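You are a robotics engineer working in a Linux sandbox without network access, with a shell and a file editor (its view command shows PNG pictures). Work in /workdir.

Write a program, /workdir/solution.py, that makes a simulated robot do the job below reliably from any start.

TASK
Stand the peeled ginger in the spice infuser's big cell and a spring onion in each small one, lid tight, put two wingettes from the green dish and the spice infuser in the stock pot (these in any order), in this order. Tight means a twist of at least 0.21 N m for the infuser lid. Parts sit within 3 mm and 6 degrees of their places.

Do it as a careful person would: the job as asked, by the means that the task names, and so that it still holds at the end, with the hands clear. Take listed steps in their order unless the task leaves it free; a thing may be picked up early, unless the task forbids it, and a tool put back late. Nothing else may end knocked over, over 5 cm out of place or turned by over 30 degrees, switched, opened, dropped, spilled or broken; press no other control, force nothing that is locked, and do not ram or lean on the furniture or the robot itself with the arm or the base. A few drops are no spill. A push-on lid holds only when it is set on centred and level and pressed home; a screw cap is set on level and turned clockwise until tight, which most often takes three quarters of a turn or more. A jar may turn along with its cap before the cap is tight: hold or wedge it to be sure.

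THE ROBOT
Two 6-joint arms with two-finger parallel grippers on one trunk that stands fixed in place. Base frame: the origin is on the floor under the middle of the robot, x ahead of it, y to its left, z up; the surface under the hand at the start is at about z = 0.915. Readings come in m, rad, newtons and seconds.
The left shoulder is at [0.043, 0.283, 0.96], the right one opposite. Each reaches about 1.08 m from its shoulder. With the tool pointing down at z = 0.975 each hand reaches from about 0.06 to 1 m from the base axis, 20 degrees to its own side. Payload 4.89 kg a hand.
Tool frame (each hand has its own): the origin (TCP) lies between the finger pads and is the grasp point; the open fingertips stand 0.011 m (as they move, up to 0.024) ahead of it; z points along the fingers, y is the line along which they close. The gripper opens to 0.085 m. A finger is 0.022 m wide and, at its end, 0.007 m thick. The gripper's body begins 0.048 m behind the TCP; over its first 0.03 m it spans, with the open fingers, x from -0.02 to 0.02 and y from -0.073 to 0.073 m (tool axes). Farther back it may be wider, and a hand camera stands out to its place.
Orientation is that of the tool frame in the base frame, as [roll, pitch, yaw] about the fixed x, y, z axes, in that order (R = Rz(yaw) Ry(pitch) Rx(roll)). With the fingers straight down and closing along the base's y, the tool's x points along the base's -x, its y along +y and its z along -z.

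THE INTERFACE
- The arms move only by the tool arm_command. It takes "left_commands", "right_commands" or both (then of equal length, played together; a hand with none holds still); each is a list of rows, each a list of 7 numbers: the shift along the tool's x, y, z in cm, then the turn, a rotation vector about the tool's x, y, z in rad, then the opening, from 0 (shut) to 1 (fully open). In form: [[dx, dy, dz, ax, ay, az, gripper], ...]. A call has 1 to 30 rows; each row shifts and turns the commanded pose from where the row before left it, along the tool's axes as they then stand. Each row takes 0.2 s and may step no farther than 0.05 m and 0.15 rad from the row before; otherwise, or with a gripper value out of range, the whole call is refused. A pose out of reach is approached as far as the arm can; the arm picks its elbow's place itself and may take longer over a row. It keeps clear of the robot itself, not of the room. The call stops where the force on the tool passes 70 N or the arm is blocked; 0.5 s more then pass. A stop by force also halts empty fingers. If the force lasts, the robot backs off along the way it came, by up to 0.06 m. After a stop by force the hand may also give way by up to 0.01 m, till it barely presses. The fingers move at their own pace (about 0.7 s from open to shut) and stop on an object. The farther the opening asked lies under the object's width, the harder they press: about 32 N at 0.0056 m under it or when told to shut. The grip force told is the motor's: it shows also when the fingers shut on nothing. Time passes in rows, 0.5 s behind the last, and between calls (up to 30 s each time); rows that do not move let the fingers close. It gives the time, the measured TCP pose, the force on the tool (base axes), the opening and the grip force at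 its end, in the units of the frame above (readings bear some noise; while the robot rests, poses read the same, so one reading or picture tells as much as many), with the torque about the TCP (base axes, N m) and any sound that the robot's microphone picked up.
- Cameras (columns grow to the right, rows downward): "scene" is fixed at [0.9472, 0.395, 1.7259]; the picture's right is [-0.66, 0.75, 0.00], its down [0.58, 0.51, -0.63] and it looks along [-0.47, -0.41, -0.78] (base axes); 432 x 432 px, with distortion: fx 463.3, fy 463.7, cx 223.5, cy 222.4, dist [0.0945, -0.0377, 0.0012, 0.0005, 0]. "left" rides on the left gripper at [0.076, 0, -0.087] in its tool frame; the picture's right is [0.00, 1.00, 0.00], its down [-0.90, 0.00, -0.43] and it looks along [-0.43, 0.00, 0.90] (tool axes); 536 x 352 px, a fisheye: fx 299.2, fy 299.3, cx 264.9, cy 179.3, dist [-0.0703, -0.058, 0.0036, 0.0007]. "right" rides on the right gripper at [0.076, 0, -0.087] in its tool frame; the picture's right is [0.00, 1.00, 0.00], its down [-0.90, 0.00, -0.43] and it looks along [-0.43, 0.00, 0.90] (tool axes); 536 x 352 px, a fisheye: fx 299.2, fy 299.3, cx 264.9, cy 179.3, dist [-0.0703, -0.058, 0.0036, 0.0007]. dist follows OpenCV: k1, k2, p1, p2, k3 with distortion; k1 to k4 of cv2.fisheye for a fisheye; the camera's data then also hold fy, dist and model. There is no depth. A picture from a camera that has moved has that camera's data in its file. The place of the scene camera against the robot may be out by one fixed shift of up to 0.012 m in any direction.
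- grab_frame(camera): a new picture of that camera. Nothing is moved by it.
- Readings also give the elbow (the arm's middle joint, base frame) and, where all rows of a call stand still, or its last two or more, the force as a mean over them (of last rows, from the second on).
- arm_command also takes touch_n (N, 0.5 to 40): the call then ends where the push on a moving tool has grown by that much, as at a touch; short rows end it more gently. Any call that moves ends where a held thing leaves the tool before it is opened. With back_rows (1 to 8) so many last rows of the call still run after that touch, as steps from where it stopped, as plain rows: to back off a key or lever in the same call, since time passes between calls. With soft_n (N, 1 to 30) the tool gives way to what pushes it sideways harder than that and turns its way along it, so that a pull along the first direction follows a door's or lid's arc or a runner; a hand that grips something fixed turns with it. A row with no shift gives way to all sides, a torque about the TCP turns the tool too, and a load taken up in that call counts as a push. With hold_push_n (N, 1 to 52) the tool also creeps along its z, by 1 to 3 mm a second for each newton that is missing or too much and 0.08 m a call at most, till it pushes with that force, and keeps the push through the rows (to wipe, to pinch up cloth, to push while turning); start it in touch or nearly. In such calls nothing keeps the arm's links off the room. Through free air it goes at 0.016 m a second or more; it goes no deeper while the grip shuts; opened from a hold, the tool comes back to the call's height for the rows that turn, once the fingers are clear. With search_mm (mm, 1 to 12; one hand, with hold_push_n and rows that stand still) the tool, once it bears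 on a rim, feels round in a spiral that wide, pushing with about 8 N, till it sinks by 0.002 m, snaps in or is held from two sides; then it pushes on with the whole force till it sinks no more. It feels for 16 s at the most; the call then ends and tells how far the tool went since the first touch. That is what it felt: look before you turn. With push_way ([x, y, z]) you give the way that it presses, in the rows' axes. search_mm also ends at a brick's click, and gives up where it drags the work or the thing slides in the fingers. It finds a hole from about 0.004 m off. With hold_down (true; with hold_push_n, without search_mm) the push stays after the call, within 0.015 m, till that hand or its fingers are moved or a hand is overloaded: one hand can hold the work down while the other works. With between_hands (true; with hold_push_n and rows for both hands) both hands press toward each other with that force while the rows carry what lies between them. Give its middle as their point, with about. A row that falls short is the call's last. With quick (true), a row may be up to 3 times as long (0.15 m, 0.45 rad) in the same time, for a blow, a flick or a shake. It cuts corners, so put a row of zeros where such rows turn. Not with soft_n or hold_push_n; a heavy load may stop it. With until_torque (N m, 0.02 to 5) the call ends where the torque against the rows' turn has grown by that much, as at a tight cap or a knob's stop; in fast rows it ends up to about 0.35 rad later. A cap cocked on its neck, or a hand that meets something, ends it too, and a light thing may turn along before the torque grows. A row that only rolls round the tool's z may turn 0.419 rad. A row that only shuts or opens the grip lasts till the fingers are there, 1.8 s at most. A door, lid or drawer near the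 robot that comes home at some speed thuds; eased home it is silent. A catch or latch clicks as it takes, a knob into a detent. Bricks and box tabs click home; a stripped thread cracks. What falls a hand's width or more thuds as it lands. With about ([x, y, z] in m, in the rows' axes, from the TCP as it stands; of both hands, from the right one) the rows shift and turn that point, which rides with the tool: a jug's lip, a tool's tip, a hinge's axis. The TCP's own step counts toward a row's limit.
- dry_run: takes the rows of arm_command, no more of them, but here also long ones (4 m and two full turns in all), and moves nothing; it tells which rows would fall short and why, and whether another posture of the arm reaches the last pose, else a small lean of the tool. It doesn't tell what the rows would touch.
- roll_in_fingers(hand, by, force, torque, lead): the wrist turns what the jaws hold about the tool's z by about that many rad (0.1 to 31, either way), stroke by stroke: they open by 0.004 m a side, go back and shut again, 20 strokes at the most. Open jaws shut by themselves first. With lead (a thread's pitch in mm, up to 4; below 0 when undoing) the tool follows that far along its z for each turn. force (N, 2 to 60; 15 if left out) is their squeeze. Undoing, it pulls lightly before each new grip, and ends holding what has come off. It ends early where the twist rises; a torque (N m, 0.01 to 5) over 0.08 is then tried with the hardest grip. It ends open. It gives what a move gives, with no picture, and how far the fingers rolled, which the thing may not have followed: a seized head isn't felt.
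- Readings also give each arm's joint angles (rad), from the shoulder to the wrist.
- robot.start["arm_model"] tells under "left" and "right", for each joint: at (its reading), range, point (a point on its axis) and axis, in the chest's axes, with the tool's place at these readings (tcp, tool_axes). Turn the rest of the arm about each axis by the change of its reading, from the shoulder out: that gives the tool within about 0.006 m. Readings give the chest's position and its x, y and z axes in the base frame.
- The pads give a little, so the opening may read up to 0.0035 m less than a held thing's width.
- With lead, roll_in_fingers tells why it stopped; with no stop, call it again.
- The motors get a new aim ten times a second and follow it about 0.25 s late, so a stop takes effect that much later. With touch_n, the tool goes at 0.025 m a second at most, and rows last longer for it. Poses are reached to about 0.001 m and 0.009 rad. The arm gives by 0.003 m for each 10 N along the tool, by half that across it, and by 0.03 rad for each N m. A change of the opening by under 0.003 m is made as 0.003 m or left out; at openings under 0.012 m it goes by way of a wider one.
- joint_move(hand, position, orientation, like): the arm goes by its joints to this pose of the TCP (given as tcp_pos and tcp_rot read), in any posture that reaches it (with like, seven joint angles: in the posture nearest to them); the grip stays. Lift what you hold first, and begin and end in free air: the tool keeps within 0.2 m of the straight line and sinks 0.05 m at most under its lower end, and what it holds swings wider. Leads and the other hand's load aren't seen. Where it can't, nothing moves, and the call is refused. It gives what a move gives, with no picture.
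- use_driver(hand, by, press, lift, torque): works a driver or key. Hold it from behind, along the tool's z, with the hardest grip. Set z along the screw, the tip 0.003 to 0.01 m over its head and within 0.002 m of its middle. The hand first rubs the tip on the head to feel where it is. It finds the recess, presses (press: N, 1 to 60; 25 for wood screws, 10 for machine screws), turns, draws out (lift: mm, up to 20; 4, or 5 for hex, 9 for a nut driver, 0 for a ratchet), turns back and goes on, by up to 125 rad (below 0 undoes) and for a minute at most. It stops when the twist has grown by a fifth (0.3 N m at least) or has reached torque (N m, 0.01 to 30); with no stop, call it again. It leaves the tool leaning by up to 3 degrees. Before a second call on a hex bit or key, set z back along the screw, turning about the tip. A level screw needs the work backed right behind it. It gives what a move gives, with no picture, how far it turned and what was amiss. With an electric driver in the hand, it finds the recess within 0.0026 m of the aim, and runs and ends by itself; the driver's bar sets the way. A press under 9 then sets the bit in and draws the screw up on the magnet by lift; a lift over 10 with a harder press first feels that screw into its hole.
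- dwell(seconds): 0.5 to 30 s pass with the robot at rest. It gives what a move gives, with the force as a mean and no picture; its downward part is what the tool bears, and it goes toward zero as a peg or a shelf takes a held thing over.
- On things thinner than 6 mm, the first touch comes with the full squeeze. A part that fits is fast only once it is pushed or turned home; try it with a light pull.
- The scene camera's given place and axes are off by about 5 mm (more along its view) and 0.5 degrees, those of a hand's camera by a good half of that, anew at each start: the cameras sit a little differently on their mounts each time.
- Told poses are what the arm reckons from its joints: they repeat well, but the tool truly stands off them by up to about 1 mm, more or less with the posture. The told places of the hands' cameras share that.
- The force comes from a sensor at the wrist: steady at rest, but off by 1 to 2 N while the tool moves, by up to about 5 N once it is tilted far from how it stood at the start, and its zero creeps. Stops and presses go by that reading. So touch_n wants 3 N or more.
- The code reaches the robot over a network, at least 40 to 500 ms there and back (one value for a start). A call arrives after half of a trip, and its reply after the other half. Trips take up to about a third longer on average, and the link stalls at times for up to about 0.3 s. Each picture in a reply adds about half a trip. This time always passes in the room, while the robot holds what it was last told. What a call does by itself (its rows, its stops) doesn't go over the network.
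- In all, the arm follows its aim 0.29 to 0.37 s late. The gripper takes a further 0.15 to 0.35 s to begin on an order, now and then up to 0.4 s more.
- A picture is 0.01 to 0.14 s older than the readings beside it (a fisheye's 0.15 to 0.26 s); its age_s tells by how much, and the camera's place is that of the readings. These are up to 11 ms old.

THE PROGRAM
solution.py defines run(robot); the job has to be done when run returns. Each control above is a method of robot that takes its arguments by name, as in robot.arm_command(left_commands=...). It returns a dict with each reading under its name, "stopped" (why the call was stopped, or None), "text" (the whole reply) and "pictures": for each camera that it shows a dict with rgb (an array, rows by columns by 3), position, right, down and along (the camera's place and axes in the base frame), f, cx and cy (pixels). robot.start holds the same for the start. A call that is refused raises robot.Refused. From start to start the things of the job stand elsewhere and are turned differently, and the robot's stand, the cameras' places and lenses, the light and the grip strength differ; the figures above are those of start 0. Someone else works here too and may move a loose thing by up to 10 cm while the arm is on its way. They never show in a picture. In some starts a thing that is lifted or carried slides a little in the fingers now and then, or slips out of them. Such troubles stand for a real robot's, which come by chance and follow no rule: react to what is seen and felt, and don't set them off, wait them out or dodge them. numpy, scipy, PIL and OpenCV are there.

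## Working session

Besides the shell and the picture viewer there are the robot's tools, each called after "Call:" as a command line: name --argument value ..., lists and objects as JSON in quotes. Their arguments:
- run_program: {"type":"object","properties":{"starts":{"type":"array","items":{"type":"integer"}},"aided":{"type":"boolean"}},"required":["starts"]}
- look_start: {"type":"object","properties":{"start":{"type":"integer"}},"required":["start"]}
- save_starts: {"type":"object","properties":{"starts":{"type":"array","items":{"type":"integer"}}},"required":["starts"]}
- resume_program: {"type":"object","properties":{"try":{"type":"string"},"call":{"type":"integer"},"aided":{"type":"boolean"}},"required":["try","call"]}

Start 0 reads:
time: 0.0
left_tcp_pos: [0.4072, 0.2411, 1.2867]
left_tcp_rot: [3.141, 0.0, 3.138]
left_force: [0.0, 0.0, 0.0]
left_moment: [0.0, 0.0, 0.0]
left_grip_width: 0.0852
left_grasp_force: 0.2
left_joint angles: [0.126, -0.222, 0.0, 1.389, 1.168, 1.571, 0.122]
left_elbow: [-0.034, 0.4249, 1.3751]
right_tcp_pos: [0.3855, -0.0464, 1.2157]
right_tcp_rot: [3.141, 0.0, 3.14]
right_force: [0.0, 0.0, 0.0]
right_moment: [0.0, 0.0, 0.0]
right_grip_width: 0.0852
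right_grasp_force: 0.0
right_joint angles: [0.579, -0.019, 0.0, 1.403, 1.382, 1.571, 0.581]
right_elbow: [0.049, -0.4191, 1.3849]
chest position: [0.0, 0.0002, 0.9601]
chest axes: [[1.0, 0.0, 0.0], [0.0, 1.0, 0.0], [0.0, 0.0, 1.0]]
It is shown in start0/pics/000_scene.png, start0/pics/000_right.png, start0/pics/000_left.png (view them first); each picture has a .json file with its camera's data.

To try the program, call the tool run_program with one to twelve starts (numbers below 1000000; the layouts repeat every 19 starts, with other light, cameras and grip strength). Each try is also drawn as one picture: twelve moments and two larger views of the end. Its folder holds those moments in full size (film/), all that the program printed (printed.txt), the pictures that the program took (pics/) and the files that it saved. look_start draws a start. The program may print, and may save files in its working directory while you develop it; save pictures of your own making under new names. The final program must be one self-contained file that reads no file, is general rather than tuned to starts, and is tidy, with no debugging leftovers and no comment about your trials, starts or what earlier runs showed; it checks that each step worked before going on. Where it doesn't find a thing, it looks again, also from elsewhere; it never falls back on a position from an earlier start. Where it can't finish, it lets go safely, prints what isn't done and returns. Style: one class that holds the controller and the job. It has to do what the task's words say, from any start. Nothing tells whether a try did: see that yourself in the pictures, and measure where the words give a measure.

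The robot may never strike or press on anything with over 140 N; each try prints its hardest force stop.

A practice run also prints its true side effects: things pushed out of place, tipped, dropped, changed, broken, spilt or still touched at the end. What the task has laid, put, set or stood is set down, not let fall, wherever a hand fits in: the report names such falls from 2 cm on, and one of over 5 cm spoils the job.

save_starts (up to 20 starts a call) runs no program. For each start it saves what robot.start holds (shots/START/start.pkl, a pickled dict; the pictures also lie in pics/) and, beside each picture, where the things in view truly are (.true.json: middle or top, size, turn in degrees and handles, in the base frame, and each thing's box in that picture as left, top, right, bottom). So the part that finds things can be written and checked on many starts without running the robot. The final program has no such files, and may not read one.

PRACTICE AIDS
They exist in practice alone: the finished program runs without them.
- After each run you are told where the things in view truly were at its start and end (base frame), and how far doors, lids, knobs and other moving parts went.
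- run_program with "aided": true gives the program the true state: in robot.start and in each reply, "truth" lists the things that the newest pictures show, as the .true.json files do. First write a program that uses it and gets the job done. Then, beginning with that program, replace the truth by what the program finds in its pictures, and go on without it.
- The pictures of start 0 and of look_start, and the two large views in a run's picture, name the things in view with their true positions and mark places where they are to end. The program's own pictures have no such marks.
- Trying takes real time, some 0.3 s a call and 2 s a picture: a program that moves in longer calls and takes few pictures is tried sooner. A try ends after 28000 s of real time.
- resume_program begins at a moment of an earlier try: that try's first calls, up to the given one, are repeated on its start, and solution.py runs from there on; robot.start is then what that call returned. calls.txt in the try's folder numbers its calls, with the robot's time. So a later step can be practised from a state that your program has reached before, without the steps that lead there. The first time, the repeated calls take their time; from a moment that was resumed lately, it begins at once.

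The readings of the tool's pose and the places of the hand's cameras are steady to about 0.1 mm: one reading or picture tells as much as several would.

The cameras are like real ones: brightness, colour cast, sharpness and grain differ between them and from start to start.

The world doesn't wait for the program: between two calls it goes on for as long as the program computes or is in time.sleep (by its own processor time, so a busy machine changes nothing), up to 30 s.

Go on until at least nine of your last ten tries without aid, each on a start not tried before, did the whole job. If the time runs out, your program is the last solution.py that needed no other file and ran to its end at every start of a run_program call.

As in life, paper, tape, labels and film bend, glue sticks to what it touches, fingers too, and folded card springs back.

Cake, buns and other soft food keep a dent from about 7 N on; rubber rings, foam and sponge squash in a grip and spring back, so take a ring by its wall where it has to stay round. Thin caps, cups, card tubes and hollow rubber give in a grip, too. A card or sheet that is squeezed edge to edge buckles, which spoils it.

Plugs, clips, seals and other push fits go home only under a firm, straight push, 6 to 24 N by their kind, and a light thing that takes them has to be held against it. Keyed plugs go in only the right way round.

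```bash
cd /workdir; ls -laR . | head -50; cat start0/pics/*.json; nproc; free -g; python3 -c "import cv2, scipy, numpy; print(cv2.__version__, scipy.__version__, numpy.__version__)"
```

```text
.:
total 16
drwxr-xr-x  4 agent agent 4096 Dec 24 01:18 .
drwxr-xr-x 22 root  root  4096 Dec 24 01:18 ..
drwxr-xr-x  2 agent agent 4096 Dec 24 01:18 pics
drwxr-xr-x  3 agent agent 4096 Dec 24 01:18 start0

./pics:
total 8
drwxr-xr-x 2 agent agent 4096 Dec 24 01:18 .
drwxr-xr-x 4 agent agent 4096 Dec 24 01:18 ..

./start0:
total 12
drwxr-xr-x 3 agent agent 4096 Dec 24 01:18 .
drwxr-xr-x 4 agent agent 4096 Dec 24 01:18 ..
drwxr-xr-x 2 agent agent 4096 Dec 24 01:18 pics

./start0/pics:
total 848
drwxr-xr-x 2 agent agent   4096 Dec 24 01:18 .
drwxr-xr-x 3 agent agent   4096 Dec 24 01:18 ..
-rw-r--r-- 1 agent agent    273 Jan  1  1970 000_left.json
-rw-r--r-- 1 agent agent 252202 Jan  1  1970 000_left.png
-rw-r--r-- 1 agent agent    271 Jan  1  1970 000_right.json
-rw-r--r-- 1 agent agent 270673 Jan  1  1970 000_right.png
-rw-r--r-- 1 agent agent    275 Jan  1  1970 000_scene.json
-rw-r--r-- 1 agent agent 317143 Jan  1  1970 000_scene.png
{"position": [0.3308, 0.2419, 1.3735], "right": [0.0031, 1.0, -0.0006], "down": [0.9024, -0.0026, 0.4308], "along": [0.4308, -0.0018, -0.9024], "f": 299.2, "cx": 264.9, "cy": 179.3, "fy": 299.3, "dist": [-0.0703, -0.058, 0.0036, 0.0007], "model": "fisheye", "age_s": 0.163}{"position": [0.3099, -0.0465, 1.3033], "right": [0.0006, 1.0, -0.0016], "down": [0.9029, 0.0002, 0.4298], "along": [0.4298, -0.0017, -0.9029], "f": 299.2, "cx": 264.9, "cy": 179.3, "fy": 299.3, "dist": [-0.0703, -0.058, 0.0036, 0.0007], "model": "fisheye", "age_s": 0.2}{"position": [0.9472, 0.395, 1.7259], "right": [-0.6608, 0.7506, 0.0], "down": [0.5846, 0.5147, -0.6271], "along":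 [-0.4707, -0.4144, -0.7789], "f": 463.3, "cx": 223.5, "cy": 222.4, "fy": 463.7, "dist": [0.0945, -0.0377, 0.0012, 0.0005, 0], "model": "radial", "age_s": 0.046}2
               total        used        free      shared  buff/cache   available
Mem:               3           0           3           0           0           3
Swap:              0           0           0
4.12.0 1.16.1 2.3.5
```

View /workdir/start0/pics/000_scene.png

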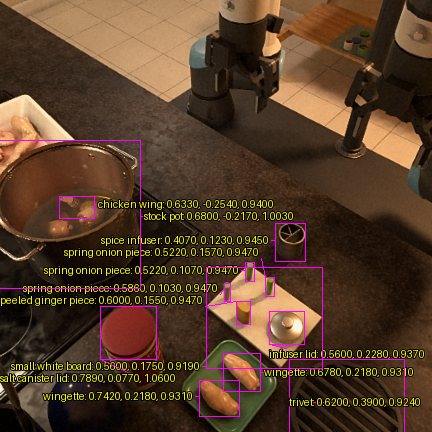

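View /workdir/start0/pics/000_right.png

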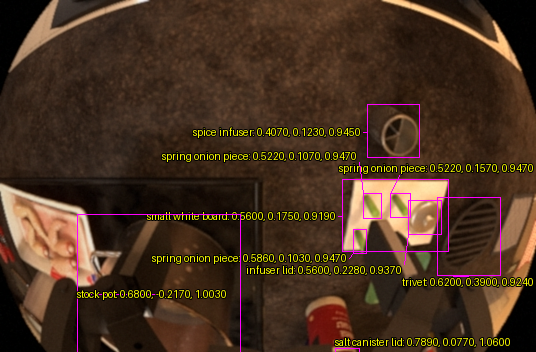

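View /workdir/start0/pics/000_left.png

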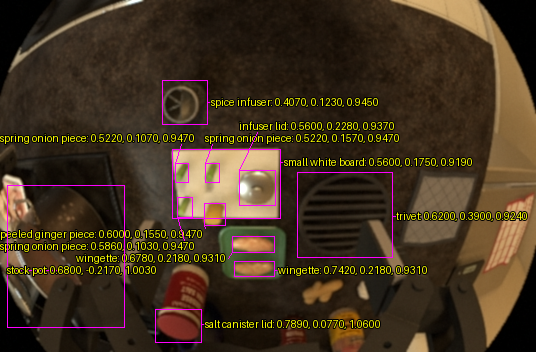

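Call:
save_starts --starts '[0,1,2,3,4,5,6,7,8,9,10,11,12,13,14,15,16,17,18]'

```text
shots/0: start.pkl, pics/000_scene.true.json, pics/000_right.true.json, pics/000_left.true.json
shots/1: start.pkl, pics/000_scene.true.json, pics/000_right.true.json, pics/000_left.true.json
shots/2: start.pkl, pics/000_scene.true.json, pics/000_right.true.json, pics/000_left.true.json
shots/3: start.pkl, pics/000_scene.true.json, pics/000_right.true.json, pics/000_left.true.json
shots/4: start.pkl, pics/000_scene.true.json, pics/000_right.true.json, pics/000_left.true.json
shots/5: start.pkl, pics/000_scene.true.json, pics/000_right.true.json, pics/000_left.true.json
shots/6: start.pkl, pics/000_scene.true.json, pics/000_right.true.json, pics/000_left.true.json
shots/7: start.pkl, pics/000_scene.true.json, pics/000_right.true.json, pics/000_left.true.json
shots/8: start.pkl, pics/000_scene.true.json, pics/000_right.true.json, pics/000_left.true.json
shots/9: start.pkl, pics/000_scene.true.json, pics/000_right.true.json, pics/000_left.true.json
shots/10: start.pkl, pics/000_scene.true.json, pics/000_right.true.json, pics/000_left.true.json
shots/11: start.pkl, pics/000_scene.true.json, pics/000_right.true.json, pics/000_left.true.json
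shots/12: start.pkl, pics/000_scene.true.json, pics/000_right.true.json, pics/000_left.true.json
shots/13: start.pkl, pics/000_scene.true.json, pics/000_right.true.json, pics/000_left.true.json
shots/14: start.pkl, pics/000_scene.true.json, pics/000_right.true.json, pics/000_left.true.json
shots/15: start.pkl, pics/000_scene.true.json, pics/000_right.true.json, pics/000_left.true.json
shots/16: start.pkl, pics/000_scene.true.json, pics/000_right.true.json, pics/000_left.true.json
shots/17: start.pkl, pics/000_scene.true.json, pics/000_right.true.json, pics/000_left.true.json
shots/18: start.pkl, pics/000_scene.true.json, pics/000_right.true.json, pics/000_left.true.json
```

```bash
cd /workdir; ls shots/0/pics; cat shots/0/pics/000_scene.true.json; echo; cat shots/0/pics/000_left.true.json; python3 -c "
import pickle
s=pickle.load(open('shots/0/start.pkl','rb'))
for k,v in s.items():
    if k=='pictures':
        for c,p in v.items(): print(c,{a:(b if a!='rgb' else b.shape) for a,b in p.items()})
    else: print(k,v)
"
```

```text
000_left.json
000_left.png
000_left.true.json
000_right.json
000_right.png
000_right.true.json
000_scene.json
000_scene.png
000_scene.true.json
{"time_s": 0.0, "things": [{"name": "spice infuser", "centre": [0.407, 0.123, 0.945], "size": [0.054, 0.054, 0.06], "yaw": -98.0, "tilt": 0, "foot_top_z": [0.915, 0.975], "box": [275, 223, 305, 261]}, {"name": "peeled ginger piece", "centre": [0.6, 0.155, 0.947], "size": [0.016, 0.03, 0.049], "yaw": 0.0, "tilt": 0, "foot_top_z": [0.923, 0.972], "box": [236, 301, 250, 324]}, {"name": "spring onion piece", "centre": [0.522, 0.157, 0.947], "size": [0.013, 0.013, 0.049], "yaw": -90.0, "tilt": 0, "foot_top_z": [0.923, 0.972], "box": [265, 277, 274, 296]}, {"name": "spring onion piece", "centre": [0.522, 0.107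, 0.947], "size": [0.013, 0.013, 0.049], "yaw": -90.0, "tilt": 0, "foot_top_z": [0.923, 0.972], "box": [245, 262, 254, 281]}, {"name": "spring onion piece", "centre": [0.586, 0.103, 0.947], "size": [0.013, 0.013, 0.049], "yaw": -90.0, "tilt": 0, "foot_top_z": [0.923, 0.972], "box": [224, 283, 230, 301]}, {"name": "infuser lid", "centre": [0.56, 0.228, 0.937], "size": [0.061, 0.061, 0.028], "yaw": -90.0, "tilt": 0, "foot_top_z": [0.923, 0.951], "box": [269, 311, 304, 344]}, {"name": "wingette", "centre": [0.742, 0.218, 0.931], "size": [0.076, 0.034, 0.022], "yaw": -86.0, "tilt": 0, "foot_top_z": [0.92, 0.942], "box": [199, 380, 239, 416]}, {"name": "wingette", "centre": [0.678, 0.218, 0.931], "size": [0.076, 0.033, 0.022], "yaw": -94.0, "tilt": 0, "foot_top_z": [0.92, 0.942], "box": [223, 353, 260, 391]}, {"name": "small white board", "centre": [0.56, 0.175, 0.919], "size": [0.18, 0.13, 0.008], "yaw": -90.0, "tilt": 0, "foot_top_z": [0.915, 0.923], "box": [206, 267, 322, 368]}, {"name": "stock pot", "centre": [0.68, -0.217, 1.003], "size": [0.255, 0.32, 0.175], "yaw": -90.0, "tilt": 0, "foot_top_z": [0.915, 1.09], "handles": [[0.83, -0.2, 1.057], [0.53, -0.234, 1.057]], "box": [-2, 140, 140, 288]}, {"name": "chicken wing", "centre": [0.633, -0.254, 0.94], "corners": [[0.654, -0.298, 0.958], [0.65, -0.218, 0.941], [0.589, -0.242, 0.931], [0.642, -0.306, 0.959]], "top_z": 0.968, "box": [59, 196, 94, 218]}, {"name": "trivet", "centre": [0.62, 0.39, 0.924], "size": [0.18, 0.18, 0.018], "yaw": -90.0, "tilt": 0, "foot_top_z": [0.915, 0.933], "box": [289, 359, 404, 450]}, {"name": "salt canister lid", "centre": [0.789, 0.077, 1.06], "size": [0.082, 0.082, 0.012], "yaw": -28.0, "tilt": 0, "foot_top_z": [1.054, 1.066], "box": [100, 306, 156, 359]}]}
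{"time_s": 0.0, "things": [{"name": "spice infuser", "centre": [0.407, 0.123, 0.945], "size": [0.054, 0.054, 0.06], "yaw": -98.0, "tilt": 0, "foot_top_z": [0.915, 0.975], "box": [162, 80, 207, 124]}, {"name": "peeled ginger piece", "centre": [0.6, 0.155, 0.947], "size": [0.016, 0.03, 0.049], "yaw": 0.0, "tilt": 0, "foot_top_z": [0.923, 0.972], "box": [204, 203, 225, 225]}, {"name": "spring onion piece", "centre": [0.522, 0.157, 0.947], "size": [0.013, 0.013, 0.049], "yaw": -90.0, "tilt": 0, "foot_top_z": [0.923, 0.972], "box": [205, 163, 219, 182]}, {"name": "spring onion piece", "centre": [0.522, 0.107, 0.947], "size": [0.013, 0.013, 0.049], "yaw": -90.0, "tilt": 0, "foot_top_z": [0.923, 0.972], "box": [175, 163, 188, 182]}, {"name": "spring onion piece", "centre": [0.586, 0.103, 0.947], "size": [0.013, 0.013, 0.049], "yaw": -90.0, "tilt": 0, "foot_top_z": [0.923, 0.972], "box": [177, 197, 192, 217]}, {"name": "infuser lid", "centre": [0.56, 0.228, 0.937], "size": [0.061, 0.061, 0.028], "yaw": -90.0, "tilt": 0, "foot_top_z": [0.923, 0.951], "box": [239, 170, 275, 205]}, {"name": "wingette", "centre": [0.742, 0.218, 0.931], "size": [0.076, 0.034, 0.022], "yaw": -86.0, "tilt": 0, "foot_top_z": [0.92, 0.942], "box": [234, 261, 274, 276]}, {"name": "wingette", "centre": [0.678, 0.218, 0.931], "size": [0.076, 0.033, 0.022], "yaw": -94.0, "tilt": 0, "foot_top_z": [0.92, 0.942], "box": [232, 236, 274, 252]}, {"name": "small white board", "centre": [0.56, 0.175, 0.919], "size": [0.18, 0.13, 0.008], "yaw": -90.0, "tilt": 0, "foot_top_z": [0.915, 0.923], "box": [172, 149, 280, 218]}, {"name": "stock pot", "centre": [0.68, -0.217, 1.003], "size": [0.255, 0.32, 0.175], "yaw": -90.0, "tilt": 0, "foot_top_z": [0.915, 1.09], "handles": [[0.83, -0.2, 1.057], [0.53, -0.234, 1.057]], "box":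 [7, 185, 124, 327]}, {"name": "chicken wing", "centre": [0.633, -0.254, 0.94], "corners": [[0.654, -0.298, 0.958], [0.65, -0.218, 0.941], [0.589, -0.242, 0.931], [0.642, -0.306, 0.959]], "top_z": 0.968}, {"name": "trivet", "centre": [0.62, 0.39, 0.924], "size": [0.18, 0.18, 0.018], "yaw": -90.0, "tilt": 0, "foot_top_z": [0.915, 0.933], "box": [297, 172, 392, 257]}, {"name": "salt canister lid", "centre": [0.789, 0.077, 1.06], "size": [0.082, 0.082, 0.012], "yaw": -28.0, "tilt": 0, "foot_top_z": [1.054, 1.066], "box": [155, 309, 201, 342]}]}stopped None
text time: 0.0
left_tcp_pos: [0.4072, 0.2411, 1.2867]
left_tcp_rot: [3.141, 0.0, 3.138]
left_force: [0.0, 0.0, 0.0]
left_moment: [0.0, 0.0, 0.0]
left_grip_width: 0.0852
left_grasp_force: 0.2
left_joint angles: [0.126, -0.222, 0.0, 1.389, 1.168, 1.571, 0.122]
left_elbow: [-0.034, 0.4249, 1.3751]
right_tcp_pos: [0.3855, -0.0464, 1.2157]
right_tcp_rot: [3.141, 0.0, 3.14]
right_force: [0.0, 0.0, 0.0]
right_moment: [0.0, 0.0, 0.0]
right_grip_width: 0.0852
right_grasp_force: 0.0
right_joint angles: [0.579, -0.019, 0.0, 1.403, 1.382, 1.571, 0.581]
right_elbow: [0.049, -0.4191, 1.3849]
chest position: [0.0, 0.0002, 0.9601]
chest axes: [[1.0, 0.0, 0.0], [0.0, 1.0, 0.0], [0.0, 0.0, 1.0]]
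time 0.0
left_tcp_pos [0.4072, 0.2411, 1.2867]
left_tcp_rot [3.141, 0.0, 3.138]
left_force [0.0, 0.0, 0.0]
left_moment [0.0, 0.0, 0.0]
left_grip_width 0.0852
left_grasp_force 0.2
left_joint angles [0.126, -0.222, 0.0, 1.389, 1.168, 1.571, 0.122]
left_elbow [-0.034, 0.4249, 1.3751]
right_tcp_pos [0.3855, -0.0464, 1.2157]
right_tcp_rot [3.141, 0.0, 3.14]
right_force [0.0, 0.0, 0.0]
right_moment [0.0, 0.0, 0.0]
right_grip_width 0.0852
right_grasp_force 0.0
right_joint angles [0.579, -0.019, 0.0, 1.403, 1.382, 1.571, 0.581]
right_elbow [0.049, -0.4191, 1.3849]
chest position [0.0, 0.0002, 0.9601]
chest axes [[1.0, 0.0, 0.0], [0.0, 1.0, 0.0], [0.0, 0.0, 1.0]]
scene {'position': array([0.9472, 0.395 , 1.7259]), 'right': array([-0.6608,  0.7506,  0.    ]), 'down': array([ 0.5846,  0.5147, -0.6271]), 'along': array([-0.4707, -0.4144, -0.7789]), 'f': 463.3, 'cx': 223.5, 'cy': 222.4, 'fy': 463.7, 'dist': array([ 0.0945, -0.0377,  0.0012,  0.0005,  0.    ]), 'model': 'radial', 'age_s': 0.046, 'rgb': (432, 432, 3)}
right {'position': array([ 0.3099, -0.0465,  1.3033]), 'right': array([ 6.0e-04,  1.0e+00, -1.6e-03]), 'down': array([9.029e-01, 2.000e-04, 4.298e-01]), 'along': array([ 0.4298, -0.0017, -0.9029]), 'f': 299.2, 'cx': 264.9, 'cy': 179.3, 'fy': 299.3, 'dist': array([-0.0703, -0.058 ,  0.0036,  0.0007]), 'model': 'fisheye', 'age_s': 0.2, 'rgb': (352, 536, 3)}
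left {'position': array([0.3308, 0.2419, 1.3735]), 'right': array([ 3.1e-03,  1.0e+00, -6.0e-04]), 'down': array([ 0.9024, -0.0026,  0.4308]), 'along': array([ 0.4308, -0.0018, -0.9024]), 'f': 299.2, 'cx': 264.9, 'cy': 179.3, 'fy': 299.3, 'dist': array([-0.0703, -0.058 ,  0.0036,  0.0007]), 'model': 'fisheye', 'age_s': 0.163, 'rgb': (352, 536, 3)}
arm_model {'left': {'at': [0.12584, -0.22201, 0.0, 1.38841, 1.16675, 1.57167, 0.12235], 'range': [[-2.96706, 2.96706], [-1.65806, 1.95477], [0.0, 0.0], [0.03491, 2.86234], [-1.15192, 4.76475], [-2.96706, 2.96706], [-3.05433, 3.05433]], 'point': [[0.06, 0.42, 0.0], [0.0427, 0.2831, 0.0], [0.0427, 0.2831, 0.0], [-0.0337, 0.4248, 0.4146], [0.3238, 0.3796, 0.5688], [0.3079, 0.2536, 0.5688], [0.4072, 0.2411, 0.4688]], 'axis': [[0.0, 0.0, -1.0], [0.1254, 0.9921, 0.0], [0.0, 0.0, 0.0], [0.1254, 0.9921, 0.0], [-0.1254, -0.9921, 0.0], [0.9921, -0.1254, 0.0003], [-0.0004, -0.0008, 1.0]], 'slides': [False, False, False, False, False, False, False], 'tcp': [0.4072, 0.2412, 0.3268], 'tool_axes': [[-1.0, 0.0034, -0.0004], [0.0034, 1.0, 0.0008], [0.0004, 0.0008, -1.0]]}, 'right': {'at': [0.5798, -0.01902, 0.0, 1.4029, 1.38317, 1.57027, 0.58085], 'range': [[-2.96706, 2.96706], [-1.65806, 1.95477], [0.0, 0.0], [0.03491, 2.86234], [-1.15192, 4.76475], [-2.96706, 2.96706], [-3.05433, 3.05433]], 'point': [[0.06, -0.42, 0.0], [-0.0156, -0.3045, 0.0], [-0.0156, -0.3045, 0.0], [0.0494, -0.4186, 0.4249], [0.3716, -0.2076, 0.4978], [0.302, -0.1013, 0.4978], [0.3856, -0.0466, 0.3978]], 'axis': [[0.0, 0.0, 1.0], [-0.5478, 0.8366, 0.0], [0.0, 0.0, 0.0], [-0.5478, 0.8366, 0.0], [0.5478, -0.8366, 0.0], [-0.8366, -0.5478, 0.0006], [-0.0008, 0.0001, -1.0]], 'slides': [False, False, False, False, False, False, False], 'tcp': [0.3855, -0.0465, 0.2557], 'tool_axes':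 [[-1.0, 0.0011, 0.0008], [0.0011, 1.0, 0.0001], [-0.0008, 0.0001, -1.0]]}}
```

```bash
cd /workdir; cat > summ.py <<'E'
import json,pickle,sys
for s in map(int,sys.argv[1:]):
    th={}
    st=pickle.load(open(f'shots/{s}/start.pkl','rb'))
    for c in ['scene','left','right']:
        for t in json.load(open(f'shots/{s}/pics/000_{c}.true.json'))['things']:
            th[(t['name'],tuple(t['centre']))]=t
    print('==',s,st['left_tcp_pos'],st['right_tcp_pos'],st['chest position'],st['pictures']['scene']['position'])
    for k,t in sorted(th.items()):
        print('   ',t['name'],t['centre'],t.get('size'),t.get('yaw'),t.get('foot_top_z'))
E
python3 summ.py 0 1 2 3 4 5
python3 -c "
from PIL import Image
for k in range(0,19,6):
    im=Image.new('RGB',(432*3,432*2))
    for i in range(6):
        if k+i<19: im.paste(Image.open(f'shots/{k+i}/pics/000_scene.png'),(432*(i%3),432*(i//3)))
    im.save(f'pics/sc{k}.png')
"
```

```text
== 0 [0.4072, 0.2411, 1.2867] [0.3855, -0.0464, 1.2157] [0.0, 0.0002, 0.9601] [0.9472 0.395  1.7259]
    chicken wing [0.633, -0.254, 0.94] None None None
    infuser lid [0.56, 0.228, 0.937] [0.061, 0.061, 0.028] -90.0 [0.923, 0.951]
    peeled ginger piece [0.6, 0.155, 0.947] [0.016, 0.03, 0.049] 0.0 [0.923, 0.972]
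    salt canister lid [0.789, 0.077, 1.06] [0.082, 0.082, 0.012] -28.0 [1.054, 1.066]
    small white board [0.56, 0.175, 0.919] [0.18, 0.13, 0.008] -90.0 [0.915, 0.923]
    spice infuser [0.407, 0.123, 0.945] [0.054, 0.054, 0.06] -98.0 [0.915, 0.975]
    spring onion piece [0.522, 0.107, 0.947] [0.013, 0.013, 0.049] -90.0 [0.923, 0.972]
    spring onion piece [0.522, 0.157, 0.947] [0.013, 0.013, 0.049] -90.0 [0.923, 0.972]
    spring onion piece [0.586, 0.103, 0.947] [0.013, 0.013, 0.049] -90.0 [0.923, 0.972]
    stock pot [0.68, -0.217, 1.003] [0.255, 0.32, 0.175] -90.0 [0.915, 1.09]
    trivet [0.62, 0.39, 0.924] [0.18, 0.18, 0.018] -90.0 [0.915, 0.933]
    wingette [0.678, 0.218, 0.931] [0.076, 0.033, 0.022] -94.0 [0.92, 0.942]
    wingette [0.742, 0.218, 0.931] [0.076, 0.034, 0.022] -86.0 [0.92, 0.942]Traceback (most recent call last):
  File "/workdir/summ.py", line 7, in <module>
    th[(t['name'],tuple(t['centre']))]=t
                        ~^^^^^^^^^^
KeyError: 'centre'
```

View /workdir/pics/sc0.png

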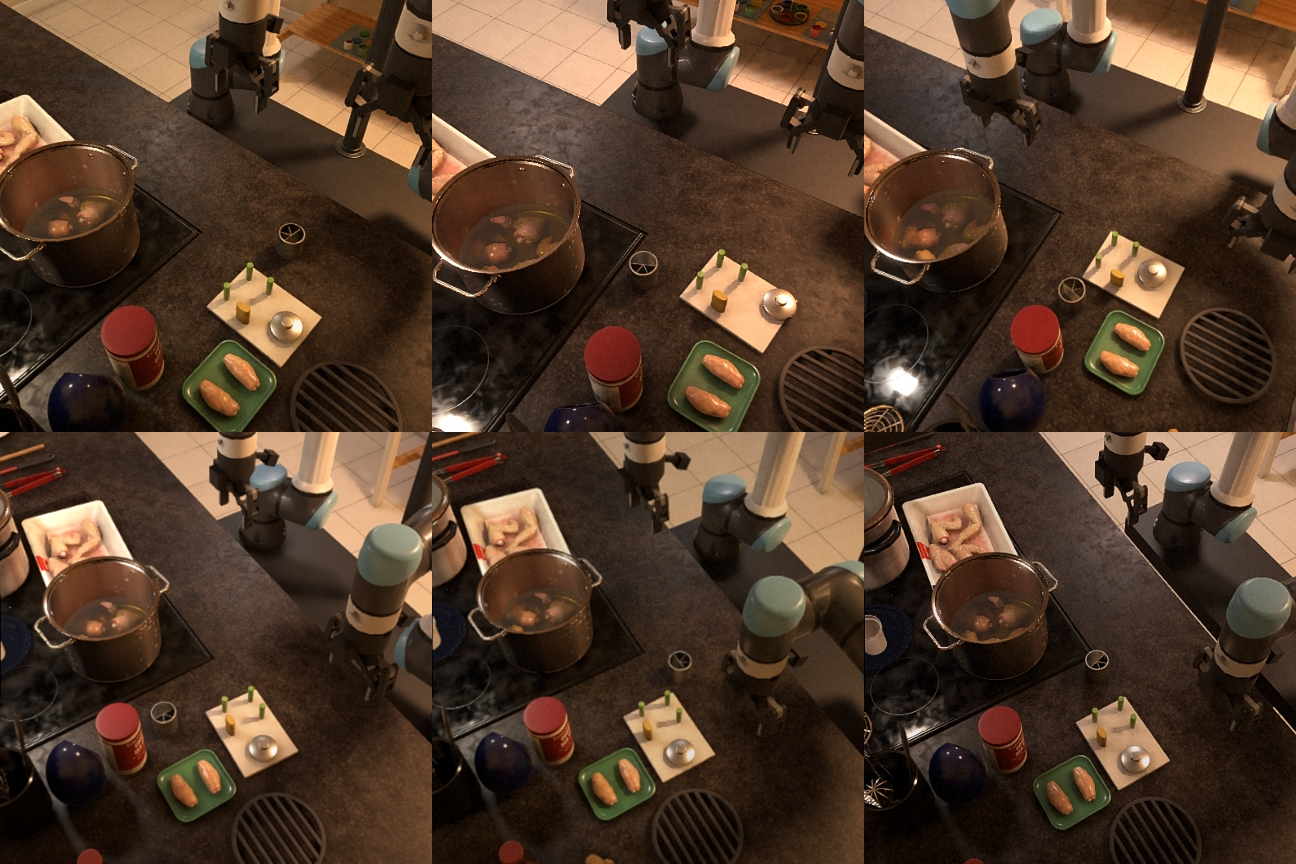

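```bash
cd /workdir; cat > summ.py <<'E'
import json,pickle,sys
ab={'spice infuser':'INF','peeled ginger piece':'GIN','spring onion piece':'ONI','infuser lid':'LID','wingette':'WNG','small white board':'BRD','stock pot':'POT','salt canister lid':'SALT'}
oth=set()
for s in map(int,sys.argv[1:]):
    th={}
    st=pickle.load(open(f'shots/{s}/start.pkl','rb'))
    for c in ['scene','left','right']:
        for t in json.load(open(f'shots/{s}/pics/000_{c}.true.json'))['things']:
            if t['name'] in ab: th[(t['name'],tuple(t['centre']))]=t
            elif t['name'] not in oth: oth.add(t['name']); print('OTHER',t)
    print('==',s,st['left_tcp_pos'],st['right_tcp_pos'],st['chest position'],st['pictures']['scene']['position'])
    print('   ',' '.join(f"{ab[t['name']]}({t['centre'][0]},{t['centre'][1]},{t['foot_top_z'][1]},{t['yaw']:.0f})" for k,t in sorted(th.items())))
E
python3 summ.py $(seq 0 18)
```

```text
OTHER {'name': 'chicken wing', 'centre': [0.633, -0.254, 0.94], 'corners': [[0.654, -0.298, 0.958], [0.65, -0.218, 0.941], [0.589, -0.242, 0.931], [0.642, -0.306, 0.959]], 'top_z': 0.968, 'box': [59, 196, 94, 218]}
OTHER {'name': 'trivet', 'centre': [0.62, 0.39, 0.924], 'size': [0.18, 0.18, 0.018], 'yaw': -90.0, 'tilt': 0, 'foot_top_z': [0.915, 0.933], 'box': [289, 359, 404, 450]}
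== 0 [0.4072, 0.2411, 1.2867] [0.3855, -0.0464, 1.2157] [0.0, 0.0002, 0.9601] [0.9472 0.395  1.7259]
    LID(0.56,0.228,0.951,-90) GIN(0.6,0.155,0.972,0) SALT(0.789,0.077,1.066,-28) BRD(0.56,0.175,0.923,-90) INF(0.407,0.123,0.975,-98) ONI(0.522,0.107,0.972,-90) ONI(0.522,0.157,0.972,-90) ONI(0.586,0.103,0.972,-90) POT(0.68,-0.217,1.09,-90) WNG(0.678,0.218,0.942,-94) WNG(0.742,0.218,0.942,-86)Traceback (most recent call last):
  File "/workdir/summ.py", line 9, in <module>
    if t['name'] in ab: th[(t['name'],tuple(t['centre']))]=t
                                            ~^^^^^^^^^^
KeyError: 'centre'
```

Call:
look_start --start 2

```text
time: 0.0
left_tcp_pos: [0.5493, 0.3006, 1.1954]
left_tcp_rot: [3.142, 0.0, -3.141]
left_force: [0.0, 0.0, 0.0]
left_moment: [0.0, 0.0, 0.0]
left_grip_width: 0.0852
left_grasp_force: 0.1
left_joint angles: [-0.031, -0.007, 0.0, 1.443, 1.436, 1.571, -0.031]
left_elbow: [0.0572, 0.4129, 1.385]
right_tcp_pos: [0.531, -0.1794, 1.1931]
right_tcp_rot: [3.141, 0.002, -3.14]
right_force: [0.0, 0.0, 0.0]
right_moment: [0.0, 0.0, 0.0]
right_grip_width: 0.0852
right_grasp_force: 0.1
right_joint angles: [0.216, 0.054, 0.0, 1.388, 1.442, 1.571, 0.215]
right_elbow: [0.0809, -0.408, 1.3839]
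chest position: [-0.0001, 0.0001, 0.96]
chest axes: [[1.0, -0.0002, 0.0], [0.0002, 1.0, 0.0], [0.0, 0.0, 1.0]]
pictures: runs/002_start2/pics/000_scene.png, runs/002_start2/pics/000_right.png, runs/002_start2/pics/000_left.png
```

```bash
cd /workdir; cat shots/1/pics/000_scene.true.json; sed -i "s/if t\['name'\] in ab: th/if 'centre' not in t: t['centre']=t.get('top'); t.setdefault('yaw',0); t.setdefault('foot_top_z',[0,0])\n            if t['name'] in ab: th/" summ.py; python3 summ.py $(seq 0 18)
```

```text
{"time_s": 0.0, "things": [{"name": "spice infuser", "centre": [0.64, -0.098, 0.945], "size": [0.054, 0.054, 0.06], "yaw": 24.0, "tilt": 0, "foot_top_z": [0.915, 0.975], "box": [197, 251, 226, 291]}, {"name": "peeled ginger piece", "centre": [0.623, 0.054, 0.947], "size": [0.016, 0.03, 0.049], "yaw": -6.0, "tilt": 0, "foot_top_z": [0.923, 0.972], "box": [278, 290, 296, 313]}, {"name": "spring onion piece", "centre": [0.545, 0.064, 0.947], "size": [0.013, 0.013, 0.049], "yaw": -96.0, "tilt": 0, "foot_top_z": [0.923, 0.972], "box": [306, 263, 316, 282]}, {"name": "spring onion piece", "centre": [0.54, 0.015, 0.947], "size": [0.013, 0.013, 0.049], "yaw": -96.0, "tilt": 0, "foot_top_z": [0.923, 0.972], "box": [284, 249, 293, 268]}, {"name": "spring onion piece", "centre": [0.603, 0.004, 0.947], "size": [0.013, 0.013, 0.049], "yaw": -96.0, "tilt": 0, "foot_top_z": [0.923, 0.972], "box": [263, 271, 272, 290]}, {"name": "infuser lid", "centre": [0.559, 0.148, 0.937], "size": [0.061, 0.061, 0.028], "yaw": -11.0, "tilt": 0, "foot_top_z": [0.923, 0.951], "box": [330, 289, 365, 321]}, {"name": "wingette", "centre": [0.724, 0.115, 0.931], "size": [0.076, 0.033, 0.022], "yaw": -94.0, "tilt": 0, "foot_top_z": [0.92, 0.942], "box": [269, 354, 312, 388]}, {"name": "stock pot", "top":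 [0.73, -0.317, 0.92], "size": [0.169, 0.169], "yaw": -90.0}, {"name": "wingette", "centre": [0.788, 0.116, 0.931], "size": [0.076, 0.034, 0.022], "yaw": -86.0, "tilt": 0, "foot_top_z": [0.92, 0.942], "box": [252, 386, 299, 418]}, {"name": "small white board", "centre": [0.585, 0.078, 0.919], "size": [0.18, 0.13, 0.008], "yaw": -96.0, "tilt": 0, "foot_top_z": [0.915, 0.923], "box": [248, 252, 366, 355]}, {"name": "trivet", "centre": [0.67, 0.29, 0.924], "size": [0.18, 0.18, 0.018], "yaw": -90.0, "tilt": 0, "foot_top_z": [0.915, 0.933], "box": [345, 345, 452, 451]}, {"name": "green dish", "centre": [0.756, 0.115, 0.921], "size": [0.125, 0.135, 0.012], "yaw": -90.0, "tilt": 0, "foot_top_z": [0.915, 0.927], "box": [235, 340, 330, 440]}, {"name": "stock pot", "centre": [0.73, -0.317, 1.003], "size": [0.255, 0.32, 0.175], "yaw": -90.0, "tilt": 0, "foot_top_z": [0.915, 1.09], "handles": [[0.88, -0.3, 1.057], [0.58, -0.335, 1.057]], "box": [-1, 154, 153, 315]}, {"name": "chicken wing", "centre": [0.683, -0.354, 0.94], "corners": [[0.704, -0.398, 0.958], [0.7, -0.318, 0.941], [0.639, -0.342, 0.931], [0.692, -0.406, 0.959]], "top_z": 0.968, "box": [57, 216, 100, 237]}, {"name": "salt canister lid", "centre": [0.838, -0.023, 1.06], "size": [0.082, 0.082, 0.012], "yaw": -28.0, "tilt": 0, "foot_top_z": [1.054, 1.066], "box": [152, 326, 209, 384]}]}OTHER {'name': 'chicken wing', 'centre': [0.633, -0.254, 0.94], 'corners': [[0.654, -0.298, 0.958], [0.65, -0.218, 0.941], [0.589, -0.242, 0.931], [0.642, -0.306, 0.959]], 'top_z': 0.968, 'box': [59, 196, 94, 218]}
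OTHER {'name': 'trivet', 'centre': [0.62, 0.39, 0.924], 'size': [0.18, 0.18, 0.018], 'yaw': -90.0, 'tilt': 0, 'foot_top_z': [0.915, 0.933], 'box': [289, 359, 404, 450]}
== 0 [0.4072, 0.2411, 1.2867] [0.3855, -0.0464, 1.2157] [0.0, 0.0002, 0.9601] [0.9472 0.395  1.7259]
    LID(0.56,0.228,0.951,-90) GIN(0.6,0.155,0.972,0) SALT(0.789,0.077,1.066,-28) BRD(0.56,0.175,0.923,-90) INF(0.407,0.123,0.975,-98) ONI(0.522,0.107,0.972,-90) ONI(0.522,0.157,0.972,-90) ONI(0.586,0.103,0.972,-90) POT(0.68,-0.217,1.09,-90) WNG(0.678,0.218,0.942,-94) WNG(0.742,0.218,0.942,-86)
OTHER {'name': 'green dish', 'centre': [0.756, 0.115, 0.921], 'size': [0.125, 0.135, 0.012], 'yaw': -90.0, 'tilt': 0, 'foot_top_z': [0.915, 0.927], 'box': [235, 340, 330, 440]}
== 1 [0.46, 0.1151, 1.2135] [0.4189, -0.221, 1.2523] [-0.0001, -0.0, 0.9601] [1.0474 0.1745 1.7676]
    LID(0.559,0.148,0.951,-11) GIN(0.623,0.054,0.972,-6) SALT(0.838,-0.023,1.066,-28) BRD(0.585,0.078,0.923,-96) INF(0.64,-0.098,0.975,24) ONI(0.54,0.015,0.972,-96) ONI(0.545,0.064,0.972,-96) ONI(0.603,0.004,0.972,-96) POT(0.73,-0.317,0,-90) POT(0.73,-0.317,1.09,-90) WNG(0.724,0.115,0.942,-94) WNG(0.788,0.116,0.942,-86)
== 2 [0.5493, 0.3006, 1.1954] [0.531, -0.1794, 1.1931] [-0.0001, 0.0001, 0.96] [0.9628 0.2228 1.8338]
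    LID(0.539,0.146,0.951,91) GIN(0.593,0.089,0.972,-1) SALT(0.789,0.027,1.066,-28) BRD(0.553,0.11,0.923,-91) INF(0.668,0.026,0.975,166) ONI(0.514,0.043,0.972,-91) ONI(0.515,0.093,0.972,-91) ONI(0.578,0.038,0.972,-91) POT(0.68,-0.267,0,-90) POT(0.68,-0.267,1.09,-90) WNG(0.678,0.168,0.942,-94) WNG(0.742,0.168,0.942,-86)
== 3 [0.4317, 0.3574, 1.2245] [0.3741, -0.1021, 1.2332] [-0.0, -0.0001, 0.9599] [0.9265 0.7338 2.0389]
    LID(0.536,0.268,0.951,-94) GIN(0.571,0.193,0.972,-4) BRD(0.533,0.216,0.923,-94) INF(0.683,0.103,0.975,92) ONI(0.49,0.15,0.972,-94) ONI(0.494,0.2,0.972,-94) ONI(0.554,0.142,0.972,-94) POT(0.68,-0.167,1.09,-90) WNG(0.665,0.262,0.942,-95) WNG(0.729,0.261,0.942,-87)
OTHER {'name': 'ginger root', 'centre': [0.82, 0.32, 0.929], 'size': [0.093, 0.066, 0.028], 'yaw': -70.0, 'tilt': 0, 'foot_top_z': [0.915, 0.943], 'box': [144, 422, 188, 447]}
OTHER {'name': 'pot holder', 'centre': [0.623, 0.568, 0.918], 'corners': [[0.712, 0.654, 0.918], [0.534, 0.661, 0.919], [0.529, 0.484, 0.918], [0.706, 0.477, 0.919]], 'top_z': 0.92, 'own_corners': [[0.534, 0.661, 0.919], [0.529, 0.484, 0.918], [0.706, 0.477, 0.919], [0.712, 0.654, 0.918]], 'lies_open': 1.0}
== 4 [0.4913, 0.2708, 1.1986] [0.4349, -0.1888, 1.2561] [0.0, -0.0, 0.9598] [0.8864 0.6321 2.0758]
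    LID(0.56,0.178,0.951,-90) GIN(0.6,0.105,0.972,0) SALT(0.789,0.027,1.066,-28) BRD(0.56,0.125,0.923,-90) INF(0.454,-0.002,0.975,-179) ONI(0.522,0.057,0.972,-90) ONI(0.522,0.107,0.972,-90) ONI(0.586,0.053,0.972,-90) POT(0.68,-0.267,1.09,-90) WNG(0.678,0.168,0.942,-94) WNG(0.742,0.168,0.942,-86)
== 5 [0.5021, 0.2479, 1.19] [0.4304, -0.1978, 1.256] [-0.0, 0.0001, 0.9599] [0.9488 0.5539 2.0866]
    LID(0.61,0.178,0.951,-90) GIN(0.65,0.105,0.972,0) SALT(0.839,0.027,1.066,-28) BRD(0.61,0.125,0.923,-90) INF(0.567,-0.054,0.975,107) ONI(0.572,0.057,0.972,-90) ONI(0.572,0.107,0.972,-90) ONI(0.636,0.053,0.972,-90) POT(0.721,-0.254,1.09,-90) WNG(0.728,0.168,0.942,-94) WNG(0.792,0.168,0.942,-86)
== 6 [0.4034, 0.2495, 1.281] [0.3572, -0.1533, 1.2786] [-0.0, -0.0001, 0.96] [ 0.6703 -0.6224  1.7366]
    LID(0.736,0.241,0.951,138) GIN(0.75,0.155,0.972,0) INF(0.68,0.007,0.975,79) ONI(0.672,0.107,0.972,-90) ONI(0.672,0.157,0.972,-90) ONI(0.736,0.103,0.972,-90) POT(0.83,-0.217,0,-90) WNG(0.839,0.214,0.942,-90) WNG(0.903,0.219,0.942,-82)
== 7 [0.4681, 0.3087, 1.1858] [0.3748, -0.0995, 1.2349] [0.0001, 0.0001, 0.9598] [ 0.4513 -0.5478  1.7642]
    LID(0.608,0.3,0.958,161) GIN(0.7,0.205,0.972,0) BRD(0.66,0.225,0.923,-90) INF(0.523,0.104,0.975,140) ONI(0.622,0.157,0.972,-90) ONI(0.622,0.207,0.972,-90) ONI(0.686,0.153,0.972,-90) POT(0.78,-0.167,0,-90) WNG(0.787,0.267,0.942,-95) WNG(0.851,0.265,0.942,-87)
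== 8 [0.5101, 0.2318, 1.2072] [0.3717, -0.1116, 1.2715] [-0.0, 0.0, 0.96] [1.1174 0.1213 1.7884]
    LID(0.682,0.169,0.951,10) GIN(0.7,0.105,0.972,0) BRD(0.66,0.125,0.923,-90) INF(0.493,0.06,0.975,152) ONI(0.622,0.057,0.972,-90) ONI(0.622,0.107,0.972,-90) ONI(0.686,0.053,0.972,-90) POT(0.78,-0.267,0,-90) WNG(0.792,0.164,0.942,-95) WNG(0.857,0.162,0.942,-87)
== 9 [0.4764, 0.295, 1.2611] [0.3626, -0.1374, 1.2839] [0.0001, 0.0002, 0.9599] [0.9967 0.3918 1.8421]
    LID(0.714,0.24,0.951,-155) GIN(0.8,0.155,0.972,0) INF(0.621,0.072,0.975,-108) ONI(0.722,0.107,0.972,-90) ONI(0.722,0.157,0.972,-90) ONI(0.786,0.103,0.972,-90) POT(0.874,-0.212,0,-88) WNG(0.878,0.218,0.942,-94) WNG(0.942,0.218,0.942,-86)
== 10 [0.4239, 0.213, 1.2682] [0.3765, -0.0938, 1.2686] [-0.0001, -0.0001, 0.9601] [1.01   0.4991 1.6882]
    LID(0.599,0.291,0.951,-22) GIN(0.637,0.208,0.972,1) BRD(0.597,0.227,0.923,-89) INF(0.601,0.028,0.975,167) ONI(0.559,0.209,0.972,-89) ONI(0.56,0.159,0.972,-89) ONI(0.624,0.156,0.972,-89) WNG(0.73,0.265,0.942,-96) WNG(0.794,0.263,0.942,-88)
== 11 [0.4415, 0.3449, 1.2676] [0.4561, -0.1332, 1.2101] [-0.0001, -0.0, 0.96] [0.8505 0.783  2.0936]
    LID(0.706,0.329,0.951,-36) GIN(0.8,0.255,0.972,0) INF(0.697,0.106,0.975,-54) ONI(0.722,0.207,0.972,-90) ONI(0.722,0.257,0.972,-90) ONI(0.786,0.203,0.972,-90) WNG(0.883,0.315,0.942,-92) WNG(0.947,0.318,0.942,-84)
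== 12 [0.327, 0.6577, 1.2723] [0.4462, -0.1601, 1.2351] [0.0, 0.0, 0.9598] [ 0.7272 -0.5865  1.7939]
    LID(0.76,0.228,0.951,-90) GIN(0.8,0.155,0.972,0) INF(0.63,0.045,0.975,166) ONI(0.722,0.107,0.972,-90) ONI(0.722,0.157,0.972,-90) ONI(0.786,0.103,0.972,-90) POT(0.876,-0.205,0,-90) WNG(0.884,0.214,0.942,-95) WNG(0.948,0.213,0.942,-87)
== 13 [0.3601, 0.1446, 1.2656] [0.5022, -0.2489, 1.1793] [-0.0, -0.0, 0.9601] [0.7325 0.4994 1.7834]
    LID(0.666,0.199,0.951,99) GIN(0.734,0.104,0.972,-2) INF(0.835,-0.042,0.975,12) ONI(0.655,0.059,0.972,-92) ONI(0.657,0.108,0.972,-92) ONI(0.719,0.052,0.972,-92) POT(0.83,-0.267,1.09,-90) WNG(0.823,0.164,0.942,-95) WNG(0.887,0.163,0.942,-87)
== 14 [0.5174, 0.2156, 1.2062] [0.3579, -0.1495, 1.2844] [0.0001, 0.0001, 0.9598] [1.1179 0.2877 1.7162]
    LID(0.623,0.196,0.951,-84) GIN(0.676,0.1,0.972,7) SALT(0.889,0.027,1.066,-28) BRD(0.634,0.114,0.923,-83) INF(0.784,0.014,0.975,163) ONI(0.599,0.092,0.972,-83) ONI(0.605,0.042,0.972,-83) ONI(0.669,0.046,0.972,-83) WNG(0.794,0.166,0.942,-93) WNG(0.858,0.166,0.942,-85)
OTHER {'name': 'garlic bulb', 'centre': [0.82, 0.48, 0.941], 'size': [0.056, 0.056, 0.051], 'yaw': -90.0, 'tilt': 0, 'foot_top_z': [0.915, 0.966]}
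== 15 [0.5214, 0.3373, 1.1922] [0.3638, -0.1343, 1.2785] [0.0002, 0.0001, 0.9599] [0.9871 0.2557 1.8153]
    LID(0.501,0.243,0.957,72) GIN(0.6,0.155,0.972,0) SALT(0.789,0.077,1.066,-28) BRD(0.56,0.175,0.923,-90) INF(0.526,0.03,0.975,-27) ONI(0.522,0.107,0.972,-90) ONI(0.522,0.157,0.972,-90) ONI(0.586,0.103,0.972,-90) POT(0.68,-0.217,0,-90) WNG(0.678,0.218,0.942,-94) WNG(0.742,0.218,0.942,-86)
== 16 [0.5091, 0.2352, 1.2317] [0.5298, -0.1836, 1.1862] [0.0001, -0.0001, 0.96] [0.9502 0.4151 1.8146]
    LID(0.76,0.178,0.951,-90) GIN(0.8,0.105,0.972,0) BRD(0.76,0.125,0.923,-90) INF(0.608,0.064,0.975,111) ONI(0.722,0.057,0.972,-90) ONI(0.722,0.107,0.972,-90) ONI(0.786,0.053,0.972,-90) POT(0.88,-0.267,1.09,-90) WNG(0.878,0.168,0.942,-94) WNG(0.942,0.168,0.942,-86)
== 17 [0.4599, 0.3201, 1.1819] [0.3798, -0.0787, 1.2855] [0.0, -0.0001, 0.9598] [1.0171 0.4401 1.7509]
    LID(0.609,0.279,0.951,-15) GIN(0.684,0.197,0.972,-4) BRD(0.646,0.219,0.923,-94) INF(0.682,0.032,0.975,-18) ONI(0.603,0.154,0.972,-94) ONI(0.606,0.204,0.972,-94) ONI(0.667,0.146,0.972,-94) WNG(0.778,0.268,0.942,-94) WNG(0.842,0.268,0.942,-86)
== 18 [0.4712, 0.3029, 1.2585] [0.3717, -0.1122, 1.2774] [-0.0, 0.0, 0.9601] [1.0552 0.3719 1.7572]
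    LID(0.66,0.278,0.951,-90) GIN(0.7,0.205,0.972,0) BRD(0.66,0.225,0.923,-90) INF(0.596,0.068,0.975,152) ONI(0.622,0.157,0.972,-90) ONI(0.622,0.207,0.972,-90) ONI(0.686,0.153,0.972,-90) POT(0.78,-0.167,0,-90) WNG(0.796,0.266,0.942,-91) WNG(0.86,0.269,0.942,-83)
```

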